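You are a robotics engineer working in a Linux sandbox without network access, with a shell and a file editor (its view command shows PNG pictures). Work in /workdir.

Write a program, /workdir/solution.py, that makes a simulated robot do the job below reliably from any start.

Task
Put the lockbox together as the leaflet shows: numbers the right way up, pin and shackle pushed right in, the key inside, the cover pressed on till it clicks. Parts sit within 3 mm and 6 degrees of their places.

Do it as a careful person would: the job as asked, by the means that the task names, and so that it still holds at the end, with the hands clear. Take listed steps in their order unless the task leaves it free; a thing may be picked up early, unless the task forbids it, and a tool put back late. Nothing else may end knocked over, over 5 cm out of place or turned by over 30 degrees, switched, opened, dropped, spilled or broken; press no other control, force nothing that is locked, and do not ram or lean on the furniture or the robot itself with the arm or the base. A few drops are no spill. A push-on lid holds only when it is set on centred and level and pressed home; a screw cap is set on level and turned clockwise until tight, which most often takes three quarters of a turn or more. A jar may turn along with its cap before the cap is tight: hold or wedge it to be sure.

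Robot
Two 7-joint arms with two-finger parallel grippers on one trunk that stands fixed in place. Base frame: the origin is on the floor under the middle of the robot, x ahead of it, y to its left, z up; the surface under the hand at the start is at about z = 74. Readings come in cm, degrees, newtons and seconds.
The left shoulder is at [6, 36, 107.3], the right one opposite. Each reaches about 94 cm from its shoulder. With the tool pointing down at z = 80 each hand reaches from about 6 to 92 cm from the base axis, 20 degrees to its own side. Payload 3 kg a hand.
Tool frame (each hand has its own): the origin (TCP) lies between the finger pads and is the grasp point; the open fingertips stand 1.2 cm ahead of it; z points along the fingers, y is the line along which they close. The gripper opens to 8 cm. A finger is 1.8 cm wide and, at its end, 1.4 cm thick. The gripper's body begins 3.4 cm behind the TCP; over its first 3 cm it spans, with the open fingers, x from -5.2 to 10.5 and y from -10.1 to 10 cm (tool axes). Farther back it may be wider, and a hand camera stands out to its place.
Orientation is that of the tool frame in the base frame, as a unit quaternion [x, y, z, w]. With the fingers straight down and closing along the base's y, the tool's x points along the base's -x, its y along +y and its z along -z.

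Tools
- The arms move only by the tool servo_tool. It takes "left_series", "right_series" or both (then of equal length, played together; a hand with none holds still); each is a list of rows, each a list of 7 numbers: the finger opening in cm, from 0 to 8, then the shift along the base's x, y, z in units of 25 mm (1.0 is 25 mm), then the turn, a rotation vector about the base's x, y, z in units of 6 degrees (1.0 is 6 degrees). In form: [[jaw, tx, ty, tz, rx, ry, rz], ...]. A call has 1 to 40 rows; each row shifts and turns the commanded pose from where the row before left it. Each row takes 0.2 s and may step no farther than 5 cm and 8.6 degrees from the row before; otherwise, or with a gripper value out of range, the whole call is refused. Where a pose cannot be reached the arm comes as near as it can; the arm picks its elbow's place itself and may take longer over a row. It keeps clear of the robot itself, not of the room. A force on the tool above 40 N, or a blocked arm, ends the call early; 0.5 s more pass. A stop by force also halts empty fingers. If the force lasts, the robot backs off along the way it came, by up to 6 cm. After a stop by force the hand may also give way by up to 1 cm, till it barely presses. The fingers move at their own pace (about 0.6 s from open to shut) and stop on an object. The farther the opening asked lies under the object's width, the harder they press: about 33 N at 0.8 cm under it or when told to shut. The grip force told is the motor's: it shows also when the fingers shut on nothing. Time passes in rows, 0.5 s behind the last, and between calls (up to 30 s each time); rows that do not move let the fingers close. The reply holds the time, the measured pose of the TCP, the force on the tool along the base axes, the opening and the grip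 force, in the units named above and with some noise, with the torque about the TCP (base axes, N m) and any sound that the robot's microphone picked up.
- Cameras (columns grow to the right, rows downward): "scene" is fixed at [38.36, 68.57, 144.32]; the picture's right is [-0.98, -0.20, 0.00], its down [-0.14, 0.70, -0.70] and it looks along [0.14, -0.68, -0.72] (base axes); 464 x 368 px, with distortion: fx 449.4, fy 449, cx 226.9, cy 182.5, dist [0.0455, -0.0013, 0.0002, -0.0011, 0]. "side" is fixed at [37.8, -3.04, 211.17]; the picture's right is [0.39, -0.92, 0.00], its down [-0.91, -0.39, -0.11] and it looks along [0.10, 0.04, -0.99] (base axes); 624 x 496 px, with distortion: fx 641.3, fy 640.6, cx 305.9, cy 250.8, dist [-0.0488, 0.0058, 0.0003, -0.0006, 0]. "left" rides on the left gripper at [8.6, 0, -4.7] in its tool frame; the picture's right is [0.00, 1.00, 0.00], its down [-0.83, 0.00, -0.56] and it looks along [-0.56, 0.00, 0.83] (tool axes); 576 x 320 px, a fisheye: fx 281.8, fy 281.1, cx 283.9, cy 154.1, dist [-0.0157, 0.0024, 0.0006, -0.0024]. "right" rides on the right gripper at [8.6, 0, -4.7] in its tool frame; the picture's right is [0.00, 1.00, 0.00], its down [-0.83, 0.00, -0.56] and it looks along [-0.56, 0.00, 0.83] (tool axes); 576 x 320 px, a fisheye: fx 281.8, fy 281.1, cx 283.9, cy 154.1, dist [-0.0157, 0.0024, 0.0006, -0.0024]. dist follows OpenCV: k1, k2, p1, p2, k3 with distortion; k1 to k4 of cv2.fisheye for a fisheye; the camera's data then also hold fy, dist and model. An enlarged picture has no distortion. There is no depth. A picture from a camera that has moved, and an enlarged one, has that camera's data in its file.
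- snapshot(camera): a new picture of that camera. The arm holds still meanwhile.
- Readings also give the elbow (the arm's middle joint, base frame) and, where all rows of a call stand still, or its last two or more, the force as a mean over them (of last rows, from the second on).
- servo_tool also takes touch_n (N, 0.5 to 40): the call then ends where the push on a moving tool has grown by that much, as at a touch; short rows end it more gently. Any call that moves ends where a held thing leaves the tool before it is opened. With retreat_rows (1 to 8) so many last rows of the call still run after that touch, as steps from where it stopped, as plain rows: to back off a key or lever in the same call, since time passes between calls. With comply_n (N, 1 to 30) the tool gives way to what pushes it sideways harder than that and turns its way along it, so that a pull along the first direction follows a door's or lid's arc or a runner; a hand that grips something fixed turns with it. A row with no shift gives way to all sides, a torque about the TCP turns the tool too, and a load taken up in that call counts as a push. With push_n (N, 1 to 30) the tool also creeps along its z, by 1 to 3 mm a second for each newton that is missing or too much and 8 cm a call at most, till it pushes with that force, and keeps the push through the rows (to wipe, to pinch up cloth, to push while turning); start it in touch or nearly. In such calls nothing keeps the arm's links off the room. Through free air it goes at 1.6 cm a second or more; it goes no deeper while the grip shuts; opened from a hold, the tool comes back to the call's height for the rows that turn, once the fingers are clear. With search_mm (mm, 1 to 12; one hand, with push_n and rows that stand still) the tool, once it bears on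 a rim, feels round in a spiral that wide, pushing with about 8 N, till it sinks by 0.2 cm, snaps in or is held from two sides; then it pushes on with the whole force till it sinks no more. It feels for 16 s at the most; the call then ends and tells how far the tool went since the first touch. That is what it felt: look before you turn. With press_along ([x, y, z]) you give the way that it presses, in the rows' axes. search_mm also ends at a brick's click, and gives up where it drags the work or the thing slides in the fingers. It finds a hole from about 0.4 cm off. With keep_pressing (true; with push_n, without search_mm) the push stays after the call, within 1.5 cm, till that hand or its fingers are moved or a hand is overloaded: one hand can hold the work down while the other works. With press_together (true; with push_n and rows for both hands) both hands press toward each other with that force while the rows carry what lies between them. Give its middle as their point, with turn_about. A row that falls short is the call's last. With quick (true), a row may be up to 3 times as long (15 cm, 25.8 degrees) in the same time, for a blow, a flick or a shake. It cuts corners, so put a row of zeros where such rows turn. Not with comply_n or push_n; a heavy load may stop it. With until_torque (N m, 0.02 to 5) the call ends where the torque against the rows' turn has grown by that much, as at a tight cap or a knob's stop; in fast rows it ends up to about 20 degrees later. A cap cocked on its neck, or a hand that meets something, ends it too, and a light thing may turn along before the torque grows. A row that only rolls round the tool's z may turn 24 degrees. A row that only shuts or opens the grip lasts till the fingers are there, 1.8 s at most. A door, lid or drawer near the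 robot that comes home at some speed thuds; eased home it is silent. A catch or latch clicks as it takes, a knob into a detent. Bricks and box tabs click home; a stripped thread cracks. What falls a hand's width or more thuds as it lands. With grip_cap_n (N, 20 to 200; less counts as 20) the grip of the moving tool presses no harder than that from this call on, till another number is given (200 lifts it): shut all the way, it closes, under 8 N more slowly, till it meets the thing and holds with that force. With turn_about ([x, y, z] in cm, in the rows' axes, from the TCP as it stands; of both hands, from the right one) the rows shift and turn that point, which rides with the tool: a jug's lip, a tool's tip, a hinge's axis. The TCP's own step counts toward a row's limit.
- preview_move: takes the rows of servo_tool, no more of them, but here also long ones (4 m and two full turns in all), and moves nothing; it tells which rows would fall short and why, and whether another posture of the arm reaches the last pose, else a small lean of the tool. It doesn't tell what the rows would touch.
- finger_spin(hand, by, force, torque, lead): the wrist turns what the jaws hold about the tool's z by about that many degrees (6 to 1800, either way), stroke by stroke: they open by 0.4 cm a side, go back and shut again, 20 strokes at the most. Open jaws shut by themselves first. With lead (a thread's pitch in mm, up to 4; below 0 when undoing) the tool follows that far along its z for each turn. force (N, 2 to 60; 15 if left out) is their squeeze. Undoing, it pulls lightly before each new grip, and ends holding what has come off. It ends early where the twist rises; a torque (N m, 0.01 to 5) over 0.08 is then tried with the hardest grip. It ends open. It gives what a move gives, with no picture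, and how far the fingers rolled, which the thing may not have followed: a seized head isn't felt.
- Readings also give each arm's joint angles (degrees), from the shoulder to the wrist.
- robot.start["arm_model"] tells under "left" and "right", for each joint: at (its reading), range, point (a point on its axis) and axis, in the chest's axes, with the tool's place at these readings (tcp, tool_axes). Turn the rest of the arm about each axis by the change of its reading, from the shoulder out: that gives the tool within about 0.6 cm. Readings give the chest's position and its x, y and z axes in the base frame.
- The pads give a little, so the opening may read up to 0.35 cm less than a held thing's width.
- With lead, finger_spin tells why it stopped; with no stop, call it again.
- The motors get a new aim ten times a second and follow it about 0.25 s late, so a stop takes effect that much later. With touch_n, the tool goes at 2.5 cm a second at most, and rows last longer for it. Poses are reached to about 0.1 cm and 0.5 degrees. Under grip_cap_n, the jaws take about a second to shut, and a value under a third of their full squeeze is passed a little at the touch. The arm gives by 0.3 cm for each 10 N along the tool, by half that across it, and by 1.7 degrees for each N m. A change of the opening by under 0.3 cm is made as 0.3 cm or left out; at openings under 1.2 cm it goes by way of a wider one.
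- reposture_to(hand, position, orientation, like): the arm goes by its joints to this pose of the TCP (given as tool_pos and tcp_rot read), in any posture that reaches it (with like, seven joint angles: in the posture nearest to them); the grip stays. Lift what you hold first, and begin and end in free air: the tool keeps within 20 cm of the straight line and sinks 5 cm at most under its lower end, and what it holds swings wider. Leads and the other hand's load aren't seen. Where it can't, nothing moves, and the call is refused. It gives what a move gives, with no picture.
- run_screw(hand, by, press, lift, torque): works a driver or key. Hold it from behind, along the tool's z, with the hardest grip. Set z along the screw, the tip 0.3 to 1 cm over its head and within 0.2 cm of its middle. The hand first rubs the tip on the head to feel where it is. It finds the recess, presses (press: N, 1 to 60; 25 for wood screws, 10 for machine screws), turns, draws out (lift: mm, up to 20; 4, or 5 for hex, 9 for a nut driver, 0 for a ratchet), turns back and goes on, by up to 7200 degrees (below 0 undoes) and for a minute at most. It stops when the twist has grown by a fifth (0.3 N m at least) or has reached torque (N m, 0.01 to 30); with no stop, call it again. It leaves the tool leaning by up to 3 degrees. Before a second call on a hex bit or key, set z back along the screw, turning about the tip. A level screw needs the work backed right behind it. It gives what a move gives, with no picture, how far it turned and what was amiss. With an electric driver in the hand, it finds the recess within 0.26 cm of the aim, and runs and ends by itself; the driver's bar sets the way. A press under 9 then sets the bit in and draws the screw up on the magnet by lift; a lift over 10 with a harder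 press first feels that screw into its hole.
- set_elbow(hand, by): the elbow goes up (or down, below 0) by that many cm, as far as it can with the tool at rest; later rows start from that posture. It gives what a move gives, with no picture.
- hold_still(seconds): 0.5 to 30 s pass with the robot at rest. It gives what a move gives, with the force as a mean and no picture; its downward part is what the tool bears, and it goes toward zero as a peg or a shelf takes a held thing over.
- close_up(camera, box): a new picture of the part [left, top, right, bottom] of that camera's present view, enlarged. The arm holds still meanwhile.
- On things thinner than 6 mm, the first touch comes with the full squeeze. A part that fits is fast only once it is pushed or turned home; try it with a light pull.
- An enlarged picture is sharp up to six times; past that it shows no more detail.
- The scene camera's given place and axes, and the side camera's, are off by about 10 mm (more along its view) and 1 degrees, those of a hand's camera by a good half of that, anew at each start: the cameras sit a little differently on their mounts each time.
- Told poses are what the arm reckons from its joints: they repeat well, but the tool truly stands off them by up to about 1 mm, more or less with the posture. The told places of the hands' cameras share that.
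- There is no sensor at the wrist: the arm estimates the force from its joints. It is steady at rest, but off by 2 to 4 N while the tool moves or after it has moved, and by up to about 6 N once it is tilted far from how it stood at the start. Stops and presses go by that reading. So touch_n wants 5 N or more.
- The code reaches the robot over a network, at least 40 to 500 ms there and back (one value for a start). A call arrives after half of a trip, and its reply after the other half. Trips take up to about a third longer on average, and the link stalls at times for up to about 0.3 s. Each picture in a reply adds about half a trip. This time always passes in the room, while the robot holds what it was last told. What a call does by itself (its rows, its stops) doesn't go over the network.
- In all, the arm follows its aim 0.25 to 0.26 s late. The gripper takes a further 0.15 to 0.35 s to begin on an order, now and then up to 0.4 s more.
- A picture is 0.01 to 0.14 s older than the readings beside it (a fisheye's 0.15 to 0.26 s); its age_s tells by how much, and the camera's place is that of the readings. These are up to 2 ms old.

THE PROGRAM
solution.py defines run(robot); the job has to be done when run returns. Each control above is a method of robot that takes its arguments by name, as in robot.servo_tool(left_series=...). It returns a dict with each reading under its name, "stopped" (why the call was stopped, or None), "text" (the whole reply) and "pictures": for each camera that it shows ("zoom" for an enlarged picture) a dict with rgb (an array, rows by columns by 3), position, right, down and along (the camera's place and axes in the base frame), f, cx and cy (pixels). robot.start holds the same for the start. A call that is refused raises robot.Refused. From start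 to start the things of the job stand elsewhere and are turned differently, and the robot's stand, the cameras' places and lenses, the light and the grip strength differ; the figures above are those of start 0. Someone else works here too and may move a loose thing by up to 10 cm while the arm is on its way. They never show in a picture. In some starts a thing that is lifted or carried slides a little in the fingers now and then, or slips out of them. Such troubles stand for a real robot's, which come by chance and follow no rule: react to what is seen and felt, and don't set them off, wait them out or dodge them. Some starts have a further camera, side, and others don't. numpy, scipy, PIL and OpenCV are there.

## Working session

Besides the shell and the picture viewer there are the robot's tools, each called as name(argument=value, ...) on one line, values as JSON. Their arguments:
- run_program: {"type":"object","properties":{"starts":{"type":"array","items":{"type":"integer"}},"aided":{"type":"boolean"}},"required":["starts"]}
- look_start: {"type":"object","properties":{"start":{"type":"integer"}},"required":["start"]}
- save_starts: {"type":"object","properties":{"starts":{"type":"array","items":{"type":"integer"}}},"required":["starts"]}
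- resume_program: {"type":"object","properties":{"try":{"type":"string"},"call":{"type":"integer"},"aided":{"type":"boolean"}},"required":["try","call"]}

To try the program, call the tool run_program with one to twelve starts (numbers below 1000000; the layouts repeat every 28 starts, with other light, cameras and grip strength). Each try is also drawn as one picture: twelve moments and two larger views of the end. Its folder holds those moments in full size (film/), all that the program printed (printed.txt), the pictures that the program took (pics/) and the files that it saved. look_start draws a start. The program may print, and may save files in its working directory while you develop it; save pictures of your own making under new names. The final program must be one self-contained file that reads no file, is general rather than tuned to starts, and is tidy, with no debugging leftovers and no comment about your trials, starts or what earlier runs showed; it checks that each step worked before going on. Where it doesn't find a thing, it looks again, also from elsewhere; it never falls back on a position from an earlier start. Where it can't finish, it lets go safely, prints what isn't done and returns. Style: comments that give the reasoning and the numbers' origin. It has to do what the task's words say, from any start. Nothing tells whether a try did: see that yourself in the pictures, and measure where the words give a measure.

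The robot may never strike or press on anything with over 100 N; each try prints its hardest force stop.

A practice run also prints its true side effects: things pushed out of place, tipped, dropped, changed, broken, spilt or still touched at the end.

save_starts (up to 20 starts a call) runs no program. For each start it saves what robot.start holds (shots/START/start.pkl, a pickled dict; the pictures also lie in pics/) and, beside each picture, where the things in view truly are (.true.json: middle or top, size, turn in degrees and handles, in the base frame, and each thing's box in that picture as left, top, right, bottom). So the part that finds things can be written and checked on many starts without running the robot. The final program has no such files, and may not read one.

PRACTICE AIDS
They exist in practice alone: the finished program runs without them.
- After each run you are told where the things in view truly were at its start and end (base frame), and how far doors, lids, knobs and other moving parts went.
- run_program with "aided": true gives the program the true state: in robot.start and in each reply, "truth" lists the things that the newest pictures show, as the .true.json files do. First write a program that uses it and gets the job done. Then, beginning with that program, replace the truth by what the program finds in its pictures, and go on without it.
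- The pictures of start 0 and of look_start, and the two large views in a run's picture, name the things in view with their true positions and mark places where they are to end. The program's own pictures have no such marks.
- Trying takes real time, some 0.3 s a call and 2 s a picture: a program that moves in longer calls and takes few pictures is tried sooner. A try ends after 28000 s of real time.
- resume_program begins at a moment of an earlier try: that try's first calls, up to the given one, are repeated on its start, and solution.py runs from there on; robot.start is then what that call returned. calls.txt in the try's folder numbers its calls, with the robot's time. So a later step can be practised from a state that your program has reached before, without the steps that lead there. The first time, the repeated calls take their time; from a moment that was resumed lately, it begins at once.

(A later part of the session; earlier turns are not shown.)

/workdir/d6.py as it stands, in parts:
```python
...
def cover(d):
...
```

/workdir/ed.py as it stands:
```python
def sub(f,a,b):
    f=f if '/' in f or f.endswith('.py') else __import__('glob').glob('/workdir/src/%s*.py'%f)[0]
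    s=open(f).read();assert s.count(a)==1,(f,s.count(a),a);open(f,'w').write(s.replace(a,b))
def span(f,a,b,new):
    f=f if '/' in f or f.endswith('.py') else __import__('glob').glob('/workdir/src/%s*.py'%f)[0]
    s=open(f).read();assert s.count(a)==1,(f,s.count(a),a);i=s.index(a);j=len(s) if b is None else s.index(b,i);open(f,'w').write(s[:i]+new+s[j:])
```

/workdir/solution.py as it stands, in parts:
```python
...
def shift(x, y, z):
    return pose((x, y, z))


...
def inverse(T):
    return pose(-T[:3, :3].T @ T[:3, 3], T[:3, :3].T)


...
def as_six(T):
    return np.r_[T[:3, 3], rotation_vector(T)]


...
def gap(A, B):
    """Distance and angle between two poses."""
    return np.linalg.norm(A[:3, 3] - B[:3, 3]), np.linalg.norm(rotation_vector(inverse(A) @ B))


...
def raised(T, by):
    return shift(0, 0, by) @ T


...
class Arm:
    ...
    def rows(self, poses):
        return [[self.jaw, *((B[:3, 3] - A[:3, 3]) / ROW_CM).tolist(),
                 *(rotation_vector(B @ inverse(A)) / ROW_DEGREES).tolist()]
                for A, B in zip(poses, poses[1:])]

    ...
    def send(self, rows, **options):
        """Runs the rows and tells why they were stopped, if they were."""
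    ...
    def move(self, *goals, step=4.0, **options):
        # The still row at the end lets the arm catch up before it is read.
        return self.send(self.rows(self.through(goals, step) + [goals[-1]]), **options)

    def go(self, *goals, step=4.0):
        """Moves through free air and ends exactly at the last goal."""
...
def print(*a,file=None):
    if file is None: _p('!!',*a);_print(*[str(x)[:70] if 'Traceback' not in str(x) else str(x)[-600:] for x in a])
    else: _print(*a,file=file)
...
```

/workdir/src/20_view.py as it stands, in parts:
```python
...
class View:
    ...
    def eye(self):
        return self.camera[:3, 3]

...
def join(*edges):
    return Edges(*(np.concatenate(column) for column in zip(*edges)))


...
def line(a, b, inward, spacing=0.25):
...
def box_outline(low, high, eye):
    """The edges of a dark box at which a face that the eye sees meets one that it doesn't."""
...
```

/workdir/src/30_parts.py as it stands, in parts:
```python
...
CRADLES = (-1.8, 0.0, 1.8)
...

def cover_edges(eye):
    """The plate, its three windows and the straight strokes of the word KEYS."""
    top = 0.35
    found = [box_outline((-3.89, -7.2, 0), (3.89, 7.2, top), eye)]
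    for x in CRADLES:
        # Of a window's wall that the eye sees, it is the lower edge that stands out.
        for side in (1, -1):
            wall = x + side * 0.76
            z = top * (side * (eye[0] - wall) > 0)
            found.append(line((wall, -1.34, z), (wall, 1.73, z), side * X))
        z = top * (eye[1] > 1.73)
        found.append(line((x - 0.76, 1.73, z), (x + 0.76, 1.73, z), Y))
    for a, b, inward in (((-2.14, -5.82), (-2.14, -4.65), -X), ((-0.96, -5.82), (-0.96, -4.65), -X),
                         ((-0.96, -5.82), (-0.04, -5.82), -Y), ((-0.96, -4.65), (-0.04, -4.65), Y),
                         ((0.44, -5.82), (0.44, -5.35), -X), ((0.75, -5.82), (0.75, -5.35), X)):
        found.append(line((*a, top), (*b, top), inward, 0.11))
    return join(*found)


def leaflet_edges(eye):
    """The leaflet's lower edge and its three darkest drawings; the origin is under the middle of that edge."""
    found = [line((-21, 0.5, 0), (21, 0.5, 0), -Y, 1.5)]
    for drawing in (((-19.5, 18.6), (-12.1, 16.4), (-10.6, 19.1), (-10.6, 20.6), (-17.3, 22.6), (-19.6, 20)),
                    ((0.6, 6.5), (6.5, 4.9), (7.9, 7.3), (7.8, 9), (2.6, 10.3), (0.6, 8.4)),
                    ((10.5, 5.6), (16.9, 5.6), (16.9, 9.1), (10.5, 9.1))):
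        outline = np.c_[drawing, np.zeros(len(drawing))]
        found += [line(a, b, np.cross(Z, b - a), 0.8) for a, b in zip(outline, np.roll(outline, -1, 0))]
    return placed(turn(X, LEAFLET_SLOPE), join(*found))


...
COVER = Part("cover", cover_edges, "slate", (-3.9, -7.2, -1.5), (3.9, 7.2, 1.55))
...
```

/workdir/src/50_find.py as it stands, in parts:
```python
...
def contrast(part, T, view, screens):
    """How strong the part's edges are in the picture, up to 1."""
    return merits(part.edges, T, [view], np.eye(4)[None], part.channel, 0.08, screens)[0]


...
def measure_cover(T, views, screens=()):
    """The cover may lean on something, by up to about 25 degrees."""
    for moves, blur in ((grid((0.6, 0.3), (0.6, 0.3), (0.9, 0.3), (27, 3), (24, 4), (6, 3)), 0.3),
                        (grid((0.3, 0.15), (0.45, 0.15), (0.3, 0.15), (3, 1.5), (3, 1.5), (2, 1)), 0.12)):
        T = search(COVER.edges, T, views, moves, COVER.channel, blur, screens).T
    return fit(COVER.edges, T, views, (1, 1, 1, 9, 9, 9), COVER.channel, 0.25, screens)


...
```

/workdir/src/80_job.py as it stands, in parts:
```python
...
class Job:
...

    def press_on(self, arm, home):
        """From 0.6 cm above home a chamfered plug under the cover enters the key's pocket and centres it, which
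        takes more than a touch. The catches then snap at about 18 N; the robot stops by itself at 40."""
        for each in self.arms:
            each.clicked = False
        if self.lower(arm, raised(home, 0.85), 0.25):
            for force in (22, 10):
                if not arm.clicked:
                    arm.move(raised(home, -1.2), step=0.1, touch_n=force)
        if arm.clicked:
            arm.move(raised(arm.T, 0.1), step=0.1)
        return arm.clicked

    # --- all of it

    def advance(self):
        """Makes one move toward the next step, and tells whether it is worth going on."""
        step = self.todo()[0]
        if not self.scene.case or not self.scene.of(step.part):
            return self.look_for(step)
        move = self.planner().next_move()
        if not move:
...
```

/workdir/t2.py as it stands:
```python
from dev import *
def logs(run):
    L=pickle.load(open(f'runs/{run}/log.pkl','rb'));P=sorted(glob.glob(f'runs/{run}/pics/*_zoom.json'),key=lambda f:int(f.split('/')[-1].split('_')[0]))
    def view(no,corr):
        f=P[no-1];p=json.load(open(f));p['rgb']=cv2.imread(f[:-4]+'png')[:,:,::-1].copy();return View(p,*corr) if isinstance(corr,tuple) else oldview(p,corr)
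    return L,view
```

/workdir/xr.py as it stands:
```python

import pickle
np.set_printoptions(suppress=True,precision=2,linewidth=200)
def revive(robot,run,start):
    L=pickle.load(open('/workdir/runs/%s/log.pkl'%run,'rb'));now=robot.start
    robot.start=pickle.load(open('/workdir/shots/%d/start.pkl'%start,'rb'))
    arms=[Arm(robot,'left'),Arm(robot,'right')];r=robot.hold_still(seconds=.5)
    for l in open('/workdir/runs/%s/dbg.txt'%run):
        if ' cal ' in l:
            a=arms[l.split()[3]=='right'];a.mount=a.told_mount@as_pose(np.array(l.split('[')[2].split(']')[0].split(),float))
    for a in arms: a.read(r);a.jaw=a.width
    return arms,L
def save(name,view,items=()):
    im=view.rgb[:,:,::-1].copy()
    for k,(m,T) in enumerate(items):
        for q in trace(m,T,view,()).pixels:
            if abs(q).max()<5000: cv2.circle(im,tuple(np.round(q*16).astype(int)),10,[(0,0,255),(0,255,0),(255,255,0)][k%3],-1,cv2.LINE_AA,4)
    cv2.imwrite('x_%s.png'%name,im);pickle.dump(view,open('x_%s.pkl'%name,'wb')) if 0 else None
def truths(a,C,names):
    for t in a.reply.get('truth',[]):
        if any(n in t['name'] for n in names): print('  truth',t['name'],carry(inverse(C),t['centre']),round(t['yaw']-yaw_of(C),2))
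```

```bash
cd /workdir; grep "held cover\|measure case" runs/038_start9/dbg.txt | awk -F'[][]' '$2>590 && $2<630'; sed -n '/^\[61[0-5]\]/p' runs/038_start9/dbg.txt | cut -c1-140; cat > exp.py <<'E'
def run(robot):
    arms,L=revive(robot,'038_start9',9)
    H=[e for e in L if e['kind']=='held' and e['part']=='cover'][0];G=inverse(H['out'])@H['corr'][0]
    a=min(arms,key=lambda a:gap(a.T,H['corr'][0])[0]);a.jaw=0
    C=[e for e in L if e['call']==H['call']+1][0]['out']
    def show(tag,C): print('   ',tag,as_six(inverse(C)@a.T@inverse(G))[:3],a.force@C[:3,:3],'SNAP'*a.clicked,(a.reply['stopped'] or '')[30:75])
    a.go(raised(C@G,3.3),step=1.5)
    for off in ((0,0),(.2,0),(-.2,0),(0,.2),(0,-.2),(.12,.12)):
        T=C@shift(*off,0)@G;print('off',off)
        a.go(raised(T,1.8),step=.6);a.go(raised(T,.9),step=.3)
        a.move(raised(T,0),step=.1,touch_n=12);show('touch',C)
        a.send(a.rows([a.T]*4),push_n=10,search_mm=3);show('search',C);print('      ',[l[:230] for l in a.reply['text'].split('\n') if 'feel' in l or 'felt' in l or 'search' in l or 'sank' in l][:2])
        a.go(raised(a.T,1.5),step=.4)
E
cat src/[0-7]*.py xr.py exp.py > solution.py
```

```text
[608] 741s   held cover 0.99 [ 0.02  0.01  0.35  0.21 -0.16  0.05]
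[609] 741s   measure case 0.98 [ 0.08 -0.04 -0.01  0.11]
[622] 760s   held cover 0.98 [ 0.01  0.   -0.01 -0.19 -0.24  0.08]
[623] 760s   measure case 0.99 [ 0.01  0.04 -0.05 -0.11]
[613] 748s   lowered [-0.02  0.07  0.03] [ 0.   2.9 -1. ] rows left None
[614] 748s    stop stopped in row 18 (right hand): the force on the tool changed by as much as was asked; the []
[615] 752s    stop stopped in row 5 (right hand): the force on the tool changed by as much as was asked; the  []
[615] 753s   press_on False [0.02 0.01 0.19] [1.4 0.  0. ]
```

resume_program(try="038_start9", call=609)

```text
start 9: the program ran to its end; ended at 876 s after 60 calls; force stops 0; side effects: lockbox cover is still touched; picture: runs/039_start9/film.png
truly, at the start (base frame, cm): lockbox case middle [49.8, 3.1, 75.9], turned -104.0 degrees; number wheel middle [65.1, 9.8, 75.5], turned -151.0 degrees; number wheel middle [68.9, 4.3, 75.5], turned 138.0 degrees; number wheel middle [67.7, -0.5, 75.5], turned 130.0 degrees; axle pin middle [56.4, -29.6, 74.5], turned -13.0 degrees; steel shackle middle [74.2, -13.0, 76.2], turned -87.0 degrees; door key middle [54.7, 17.2, 74.5], turned -65.0 degrees; lockbox cover middle [54.6, 23.6, 76.3], turned -34.0 degrees; cover rest block middle [56.1, 29.8, 75.2], turned -101.0 degrees; wheel holder middle [61.0, -15.0, 74.8], turned -90.0 degrees; shackle block middle [72.9, -13.0, 74.9], turned -87.0 degrees
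truly, at the end (base frame, cm): lockbox case middle [43.0, -0.4, 75.9], turned -57.0 degrees; number wheel middle [42.2, 1.2, 76.8], turned -57.0 degrees; number wheel middle [43.2, -0.3, 76.8], turned -57.0 degrees; number wheel middle [44.1, -1.8, 76.8], turned -57.0 degrees; axle pin middle [43.7, -1.0, 76.9], turned -57.0 degrees; steel shackle middle [50.2, 4.3, 75.9], turned -56.0 degrees; door key middle [38.9, -3.0, 76.5], turned -57.0 degrees; lockbox cover middle [43.6, -0.1, 80.4], turned -59.0 degrees; wheel holder middle [61.0, -15.0, 74.8], turned -90.0 degrees; shackle block middle [72.9, -13.0, 74.9], turned -87.0 degrees; cover rest block middle [56.1, 29.8, 75.2], turned -101.0 degrees
off (0, 0)
    touch [-0.02  0.06  0.19] [-0.77 -0.13  2.1 ]  
    search [ 0.24 -0.04  0.2 ] [-1.67  1.1   0.3 ]   it sank and bears again, or is held from two
       ['stopped in row 3 (right hand): it sank and bears again, or is held from two sides; the commanded pose is now the measured one']
off (0.2, 0)
    touch [0.2  0.03 0.18] [-1.57  1.27  4.1 ]  
    search [ 0.31 -0.32  0.2 ] [-1.7   0.07  1.  ]   it sank and bears again, or is held from two
       ['stopped in row 3 (right hand): it sank and bears again, or is held from two sides; the commanded pose is now the measured one']
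off (-0.2, 0)
    touch [-0.2   0.06  0.64] [-0.78  0.46  0.7 ]   the force on the tool changed by as much as 
    search [-0.03 -0.45  0.15] [-1.91 -1.08  2.2 ]   it sank and bears again, or is held from two
       ['stopped in row 3 (right hand): it sank and bears again, or is held from two sides; the commanded pose is now the measured one']
off (0, 0.2)
    touch [0.03 0.25 0.87] [-0.92 -0.97  2.  ]   the force on the tool changed by as much as 
    search [ 0.22 -0.67  0.28] [-0.31 -1.91  0.6 ]   it sank and bears again, or is held from two
       ['stopped in row 3 (right hand): it sank and bears again, or is held from two sides; the commanded pose is now the measured one']
off (0, -0.2)
    touch [ 0.03 -0.23  1.02] [-0.78 -5.68  4.  ]   the force on the tool changed by as much as 
    search [ 0.1  -0.65  0.17] [-1.99  1.75  0.7 ]   it sank and bears again, or is held from two
       ['stopped in row 3 (right hand): it sank and bears again, or is held from two sides; the commanded pose is now the measured one']
off (0.12, 0.12)
    touch [0.14 0.11 1.11] [-1.17  0.57  2.5 ]   the force on the tool changed by as much as 
    search [-0.09 -0.15  1.03] [-2.15  0.68 -0.4 ]   it sank and bears again, or is held from two
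       ['stopped in row 3 (right hand): it sank and bears again, or is held from two sides; the commanded pose is now the measured one']
```

```bash
cd /workdir; cp -r src v/src_038; python3 - <<'E'
from ed import *
# --- cover
span('80','    def press_on(','    # --- all of it','''    def press_on(self, arm, home):
        """Chamfers under the cover centre it from 1.5 cm above home on, which takes more than a touch. Its catches
        then snap at 18 to 30 N; the robot stops by itself at 40. After each stop the hand eases off."""
        for each in self.arms:
            each.clicked = False
        arm.go(raised(home, 1.8), step=0.5)
        for force in (15, 25, 31, 35):
            arm.move(raised(home, -1.2), step=0.1, touch_n=force)
            if arm.clicked or arm.T[2, 3] - home[2, 3] > 0.75:
                break
        if arm.clicked:
            arm.move(raised(arm.T, 0.1), step=0.1)
        return arm.clicked

''')
span('30','def cover_edges(','def leaflet_edges(','''def letter_edges(eye):
    """The straight strokes of the word KEYS on the cover."""
    return join(*(line((*a, 0.35), (*b, 0.35), inward, 0.11) for a, b, inward in (
        ((-2.14, -5.82), (-2.14, -4.65), -X), ((-0.96, -5.82), (-0.96, -4.65), -X),
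        ((-0.96, -5.82), (-0.04, -5.82), -Y), ((-0.96, -4.65), (-0.04, -4.65), Y),
        ((0.44, -5.82), (0.44, -5.35), -X), ((0.75, -5.82), (0.75, -5.35), X))))


def cover_edges(eye):
    """The plate, its letters and its three windows."""
    top = 0.35
    found = [box_outline((-3.89, -7.2, 0), (3.89, 7.2, top), eye), letter_edges(eye)]
    for x in CRADLES:
        # Of a window's wall that the eye sees, it is the lower edge that stands out.
        for side in (1, -1):
            wall = x + side * 0.76
            z = top * (side * (eye[0] - wall) > 0)
            found.append(line((wall, -1.34, z), (wall, 1.73, z), side * X))
        z = top * (eye[1] > 1.73)
        found.append(line((x - 0.76, 1.73, z), (x + 0.76, 1.73, z), Y))
    return join(*found)


''')
E
cat > q.py <<'E'
from t2 import *
for run in ['034_start2','038_start6','038_start7','038_start8','038_start9','038_start10']:
    L,view=logs(run);vs=[];last=0
    for e in L:
        if e['kind']=='review' and e['step']==6:
            v=view(e['no'],e['corr']);vs=(vs if e['call']-last<14 else [])+[v];last=e['call']
            f=max((measure_cover(e['C']@shift(x,0,0),vs,e['screens']) for x in (0,-1.2,1.2)),key=lambda f:f.score)
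            print(run,e['call'],len(vs),'%.2f'%f.score,'letters %.2f'%contrast(replace(COVER,edges=letter_edges),f.T,v,e['screens']),as_six(inverse(e['C'])@f.T).round(2))
E
OMP_NUM_THREADS=1 python3 q.py
```

```text
034_start2 441 1 0.53 letters 0.10 [-0.16 -0.34 -0.9   1.99 15.66  0.14]
034_start2 446 2 0.39 letters 0.44 [ 0.38 -0.36 -1.    4.53 11.98  2.86]
034_start2 451 3 0.39 letters 0.26 [ -0.43   0.04  -1.23  -3.98 -17.69  -0.68]
034_start2 529 1 0.55 letters 0.57 [-0.13 -0.26  0.45  8.62 -4.73  2.42]
034_start2 534 2 0.72 letters 0.98 [ 0.07  0.    0.02 -0.09  0.74  0.12]
038_start6 471 1 0.53 letters 0.57 [-0.48 -0.64  0.95 15.56 -6.49  3.61]
038_start6 475 2 0.73 letters 0.99 [-0.11 -0.05  0.05 -0.26  1.15 -0.36]
038_start7 415 1 0.57 letters 0.51 [-0.13 -0.48  0.51  9.83 -4.71  3.04]
038_start8 796 1 0.61 letters 0.37 [-0.36 -0.45  0.7  11.89 -5.25  2.97]
038_start8 799 2 0.68 letters 0.99 [-0.07 -0.03  0.01 -0.33  1.53 -0.2 ]
038_start9 720 1 0.50 letters 0.22 [ 0.35  0.25 -1.05  0.9  -0.12  0.09]
038_start9 724 2 0.47 letters 0.46 [ 0.58  0.17 -1.18  5.27  9.34  2.02]
038_start9 729 3 0.59 letters 0.11 [ 0.13  0.07 -0.33 -0.22 -0.42 -0.13]
038_start9 765 1 0.71 letters 0.99 [-0.02 -0.05 -0.01 -0.03 -0.23 -0.13]
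038_start10 428 1 0.55 letters 0.59 [-0.41 -0.37  0.6   9.83 -4.53  1.98]
```

```bash
cd /workdir; wc -l src/*; cat build.sh; cat src/10_geom.py src/20_view.py
```

```text
   76 src/10_geom.py
  260 src/20_view.py
  205 src/30_parts.py
  182 src/40_arm.py
  256 src/50_find.py
  187 src/60_scene.py
  274 src/70_plan.py
  475 src/80_job.py
 1915 total
#!/bin/bash
# usage: build.sh [extra files appended]
cd /workdir; cat src/[0-8]*.py "$@" > solution.py; python3 -m py_compile solution.py && wc -l solution.py
import contextlib
import functools
import itertools
import math
from collections import Counter, namedtuple
from dataclasses import dataclass, field, replace

import cv2
import numpy as np
from scipy import ndimage
from scipy.spatial.transform import Rotation

# ---------------------------------------------------------------------------
# Poses: 4 x 4 matrices, cm and degrees
# ---------------------------------------------------------------------------

X, Y, Z = np.eye(3)


def unit(v):
    v = np.asarray(v, float)
    return v / np.maximum(np.linalg.norm(v, axis=-1, keepdims=True), 1e-12)


def pose(place=(0, 0, 0), axes=np.eye(3)):
    T = np.eye(4)
    T[:3, :3], T[:3, 3] = axes, place
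    return T


def shift(x, y, z):
    return pose((x, y, z))


def turn(axis, degrees=1.0):
    return pose(axes=Rotation.from_rotvec(np.asarray(axis, float) * degrees, degrees=True).as_matrix())


def inverse(T):
    return pose(-T[:3, :3].T @ T[:3, 3], T[:3, :3].T)


def carry(T, points):
    return np.asarray(points, float) @ T[:3, :3].T + T[:3, 3]


def rotation_vector(T):
    return Rotation.from_matrix(T[:3, :3]).as_rotvec(degrees=True)


def as_pose(six):
    """Pose from a shift (cm) and a rotation vector (degrees)."""
    return pose(six[:3]) @ turn(six[3:])


def as_six(T):
    return np.r_[T[:3, 3], rotation_vector(T)]


def yaw_of(T):
    return math.degrees(math.atan2(T[1, 0], T[0, 0]))


def gap(A, B):
    """Distance and angle between two poses."""
    return np.linalg.norm(A[:3, 3] - B[:3, 3]), np.linalg.norm(rotation_vector(inverse(A) @ B))


def between(A, B, share):
    """The pose that lies this share of the straight way from A to B."""
    return pose(A[:3, 3] + share * (B[:3, 3] - A[:3, 3]),
                (turn(rotation_vector(B @ inverse(A)), share) @ A)[:3, :3])


def raised(T, by):
    return shift(0, 0, by) @ T


# ---------------------------------------------------------------------------
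# Pictures, and fitting a part's edges to them
# ---------------------------------------------------------------------------

class View:
    """An enlarged (hence undistorted) picture, the pose of the tool, and that of the camera on the tool."""

    def __init__(self, picture, tool, mount):
        self.rgb = picture["rgb"]
        self.f, self.centre = picture["f"], np.array([picture["cx"], picture["cy"]])
        self.tool, self.camera = tool, tool @ mount
        self.channels = {}

    @property
    def eye(self):
        return self.camera[:3, 3]

    def project(self, points):
        seen = carry(inverse(self.camera), points)
        return seen[..., :2] / np.maximum(seen[..., 2:], 1e-3) * self.f + self.centre

    def rays(self, pixels):
        flat = (np.asarray(pixels, float) - self.centre) / self.f
        return unit(np.concatenate([flat, np.ones_like(flat[..., :1])], -1) @ self.camera[:3, :3].T)

    def on_level(self, pixels, z):
        rays = self.rays(pixels)
        return self.eye + rays * ((z - self.eye[2]) / rays[..., 2:])

    def channel(self, name):
        """A picture in which the part is dark. Logarithms make a step independent of the light."""
        if name not in self.channels:
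            logs = np.log(cv2.GaussianBlur(self.rgb.astype(np.float32), (0, 0), 0.9) + 20)
            self.channels[name] = logs @ np.float32(CHANNELS[name])
        return self.channels[name]

    def slopes(self, name, sigma):
        """A channel's slopes, downward and across, after a blur of about sigma pixels."""
        sigma = 1.2 ** round(math.log(max(sigma, 1.0), 1.2))
        if (name, sigma) not in self.channels:
            self.channels[name, sigma] = np.gradient(cv2.GaussianBlur(self.channel(name), (0, 0), sigma) * sigma)
        return self.channels[name, sigma]

    def holds(self, pixels):
        u, v = pixels[..., 0], pixels[..., 1]
        return (u >= 0) & (v >= 0) & (u <= self.rgb.shape[1] - 1) & (v <= self.rgb.shape[0] - 1)

    def sample(self, image, pixels):
        return ndimage.map_coordinates(image, [pixels[..., 1], pixels[..., 0]], order=1, cval=np.nan)


# Weights of log red, green and blue.
CHANNELS = {"grey": (1 / 3, 1 / 3, 1 / 3), "slate": (1.3, 0.0, -0.3), "brass": (-0.4, -0.6, 1.0),
            "steel": (1.0, 0.0, -1.0), "warm": (-1.0, 0.0, 1.0), "red": (-1.0, 1.0, 0.0)}

# Samples of a part's edges: points, their tangents, and vectors toward the darker side
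# (zero where either side may be the darker one).
Edges = namedtuple("Edges", "points along inward")


def join(*edges):
    return Edges(*(np.concatenate(column) for column in zip(*edges)))


def select(edges, keep):
    return Edges(*(column[keep] for column in edges))


def line(a, b, inward, spacing=0.25):
    a, b = np.array(a, float), np.array(b, float)
    length = np.linalg.norm(b - a)
    # The ends are left out: the picture is blurred round a corner.
    margin = min(0.12 / length, 0.2)
    shares = np.linspace(margin, 1 - margin, max(3, int(length / spacing)))[:, None]
    ones = np.ones_like(shares)
    return Edges(a + shares * (b - a), ones * (b - a) / length, ones * np.asarray(inward, float))


def opening(x0, x1, y0, y1, z, dark=1.0):
    """The rim of a rectangular opening in a level face."""
    return join(line((x0, y0, z), (x1, y0, z), Y * dark), line((x0, y1, z), (x1, y1, z), -Y * dark),
                line((x0, y0, z), (x0, y1, z), X * dark), line((x1, y0, z), (x1, y1, z), -X * dark))


def box_outline(low, high, eye):
    """The edges of a dark box at which a face that the eye sees meets one that it doesn't."""
    corners = np.array([low, high], float)
    seen = np.array([eye < corners[0], eye > corners[1]])
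    found = []
    for k in range(3):
        i, j = (k + 1) % 3, (k + 2) % 3
        for side_i, side_j in np.ndindex(2, 2):
            if seen[side_i, i] != seen[side_j, j]:
                ends = corners.copy()
                ends[:, i], ends[:, j] = corners[side_i, i], corners[side_j, j]
                found.append(line(*ends, corners.mean(0) - ends.mean(0)))
    return join(*found)


def rod_outline(axis, along, radius, eye, dark=1.0):
    """Both outlines of a round rod, given points on its axis and its direction there."""
    along = np.broadcast_to(along, axis.shape)
    sight = eye - axis
    sight -= along * (sight * along).sum(1, keepdims=True)
    lean = radius / np.linalg.norm(sight, axis=1, keepdims=True)
    sides = [unit(sight) * lean + sign * np.cross(along, unit(sight)) * np.sqrt(1 - lean ** 2)
             for sign in (1, -1)]
    return join(*(Edges(axis + radius * side, along, -side * dark) for side in sides))


def ring(x, radius, count=48):
    """A circle round the x axis; inward points to its middle."""
    angle = np.linspace(0, 2 * np.pi, count, endpoint=False)[:, None]
    out = np.cos(angle) * Y + np.sin(angle) * Z
    return Edges(x * X + radius * out, np.cross(X, out), -out)


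def placed(T, edges):
    return Edges(carry(T, edges.points), edges.along @ T[:3, :3].T, edges.inward @ T[:3, :3].T)


def facing(edges, eye):
    """How squarely the eye looks at the outer side of each edge, from -1 to 1."""
    return -(unit(eye - edges.points) * edges.inward).sum(1)


def behind_box(points, eye, low, high):
    """Which points a box hides from the eye."""
    way = eye - points
    way = np.where(abs(way) < 1e-9, 1e-9, way)
    a, b = (np.asarray(low) - points) / way, (np.asarray(high) - points) / way
    enter, leave = np.minimum(a, b).max(-1), np.maximum(a, b).min(-1)
    return (enter < leave) & (leave > 0) & (enter < 1)


Trace = namedtuple("Trace", "points pixels normals signed")


def trace(model, T, view, screens):
    """Where a model's visible edges lie in a view; screens are posed boxes that hide things."""
    edges = model(carry(inverse(T), view.eye))
    points = carry(T, edges.points)
    shown = np.ones(len(points), bool)
    for S, low, high in screens:
        shown &= ~behind_box(carry(inverse(S), points), carry(inverse(S), view.eye), low, high)
    edges, points = select(edges, shown), points[shown]
    pixels = view.project(points)
    normals = unit(view.project(carry(T, edges.points + 0.01 * edges.along)) - pixels)[:, ::-1] * (1, -1)
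    darker = (normals * (view.project(carry(T, edges.points + 0.01 * edges.inward)) - pixels)).sum(1)
    return Trace(points, pixels, normals * np.where(darker > 0, -1, 1)[:, None], edges.inward.any(1))


def find_edges(view, channel, traced, reach):
    """For each traced point: how many pixels along its normal the best edge lies, and its slope."""
    steps = np.arange(-reach - 2, reach + 3)
    tangents = traced.normals[:, ::-1] * (1, -1)
    grid = (traced.pixels[:, None, None] + traced.normals[:, None, None] * steps[:, None, None]
            + tangents[:, None, None] * np.array([-3, -1.5, 0, 1.5, 3])[:, None])
    profile = view.sample(view.channel(channel), grid).mean(2)
    slope = (profile[:, 2:] - profile[:, :-2]) / 2
    inside = np.isfinite(slope).all(1)
    slope = np.nan_to_num(np.where(traced.signed[:, None], slope, abs(slope)))
    a, b, c = slope[:, :-2], slope[:, 1:-1], slope[:, 2:]
    # The root keeps a strong edge farther off from outbidding a clear one close by.
    merit = np.sqrt(np.maximum(b, 0)) * ((b >= a) & (b >= c)) * (1 - 0.6 * (steps[2:-2] / reach) ** 2)
    rows, best = np.arange(len(merit)), merit.argmax(1)
    a, b, c = a[rows, best], b[rows, best], c[rows, best]
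    offset = steps[2:-2][best] + np.clip(0.5 * (a - c) / np.minimum(a - 2 * b + c, -1e-9), -0.5, 0.5)
    return offset, np.where(merit[rows, best] > 0, b, 0), inside


FAINTEST_EDGE = 0.012  # slope of the log picture per pixel; the grain stays under half of this

Fit = namedtuple("Fit", "T score information", defaults=[None])


def fit(models, T, views, spread, channel="grey", reach=0.3, screens=(), prior=None):
    """Moves a part's pose T till its edges lie on those of the views.

    models gives the part's edges for an eye (one for all views, or one each). spread tells how far
    the part may be from the prior, along and about its own axes. reach (cm) is how far off an edge
    is looked for at first. The score is the share of the edges in view that were found in place.
    """
    models = models if isinstance(models, list) else [models] * len(views)
    prior = T if prior is None else prior
    stiffness = np.diag(1 / np.asarray(spread, float) ** 2)
    for share in (1, 1, 0.7, 0.5, 0.3, 0.15, 0, 0):
        rows, misses, trusts, widths, count, near = [], [], [], [], 0, 1.5
        for model, view in zip(models, views):
            traced = trace(model, T, view, screens)
            seen = carry(inverse(view.camera), traced.points)
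            if not len(seen):
                continue
            scale = view.f / max(np.median(seen[:, 2]), 1)
            near = max(near, 0.035 * scale)  # the shapes are known to about a third of a millimetre
            pixels = int(np.clip(share * reach * scale, max(3, 0.035 * scale + 1), 60))
            offset, slope, inside = find_edges(view, channel, traced, pixels)
            # How an edge's pixel moves along its normal when its point moves, in the part's axes.
            pull = np.c_[traced.normals, -(traced.normals * seen[:, :2]).sum(1) / seen[:, 2]]
            pull = (pull * view.f / seen[:, 2:]) @ (inverse(T) @ view.camera)[:3, :3].T
            lever = np.cross(carry(inverse(T), traced.points), pull) * math.radians(1)
            good = inside & (slope > FAINTEST_EDGE)
            count += inside.sum()
            rows.append(np.c_[pull, lever][good])
            misses.append(offset[good])
            trusts.append(np.minimum(slope[good] / (3 * FAINTEST_EDGE), 1))
            widths.append(np.full(good.sum(), pixels / 3))
        if count < 12:
            return Fit(T, 0.0)
        rows, misses, trusts, widths = (np.concatenate(v) for v in (rows, misses, trusts, widths))
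        step, away = np.zeros(6), as_six(inverse(prior) @ T)
        for _ in range(6):
            weights = trusts / (1 + ((misses - rows @ step) / widths) ** 2) ** 2 / (2 * widths) ** 2
            information = rows.T @ (rows * weights[:, None]) + stiffness
            step = np.linalg.solve(information, rows.T @ (misses * weights) - stiffness @ away)
        T = T @ as_pose(step)
        score = (abs(misses - rows @ step) < near).sum() / count
    return Fit(T, score, information)


def merits(models, T, views, moves, channel="grey", blur=0.15, screens=()):
    """For each pose T @ move: how well the part's edges meet the blurred edges of the views (-1 to 1)."""
    models = models if isinstance(models, list) else [models] * len(views)
    merit = np.zeros(len(moves))
    for model, view in zip(models, views):
        traced = trace(model, T, view, screens)
        keep = slice(None, None, 1 + len(traced.points) // 120)
        own = carry(inverse(T), traced.points[keep])
        own = np.float32(np.c_[own, np.ones(len(own))].T)
        down, across = view.slopes(channel, blur * view.f / np.linalg.norm(view.eye - T[:3, 3]))
        normals, (height, width) = np.float32(traced.normals[keep]), down.shape
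        lens = np.c_[np.diag([view.f, view.f, 1])[:, :2], (*view.centre, 1), np.zeros(3)]
        projections = np.float32(lens @ inverse(view.camera) @ T @ moves)
        for first in range(0, len(moves), 1000):
            u, v, depth = projections[first:first + 1000].transpose(1, 0, 2) @ own
            u, v = (np.rint(w / np.maximum(depth, 0.1)).astype(np.int32) for w in (u, v))
            inside = (u >= 0) & (v >= 0) & (u < width) & (v < height)
            index = (v * width + u) * inside
            slope = across.take(index) * normals[:, 0] + down.take(index) * normals[:, 1]
            slope = np.where(traced.signed[keep], slope, abs(slope))
            # Saturating the slope counts edges rather than their contrast.
            merit[first:first + 1000] += (np.tanh(slope / 0.12) * inside).sum(1) / max(own.shape[1], 1)
    return merit / len(views)


def search(models, T, views, moves, channel="grey", blur=0.15, screens=()):
    merit = merits(models, T, views, moves, channel, blur, screens)
    return Fit(T @ moves[merit.argmax()], merit.max())


def grid(*ranges):
    """All poses with each of the six numbers taken from its range, given as (half width, step)."""
    axes = [np.arange(-round(r[0] / r[1]), round(r[0] / r[1]) + 1) * r[1] if r else [0] for r in ranges]
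    six = np.stack(np.meshgrid(*axes, indexing="ij"), -1).reshape(-1, 6).astype(float)
    moves = np.tile(np.eye(4), (len(six), 1, 1))
    moves[:, :3, :3] = Rotation.from_rotvec(six[:, 3:], degrees=True).as_matrix()
    moves[:, :3, 3] = six[:, :3]
    return moves
```

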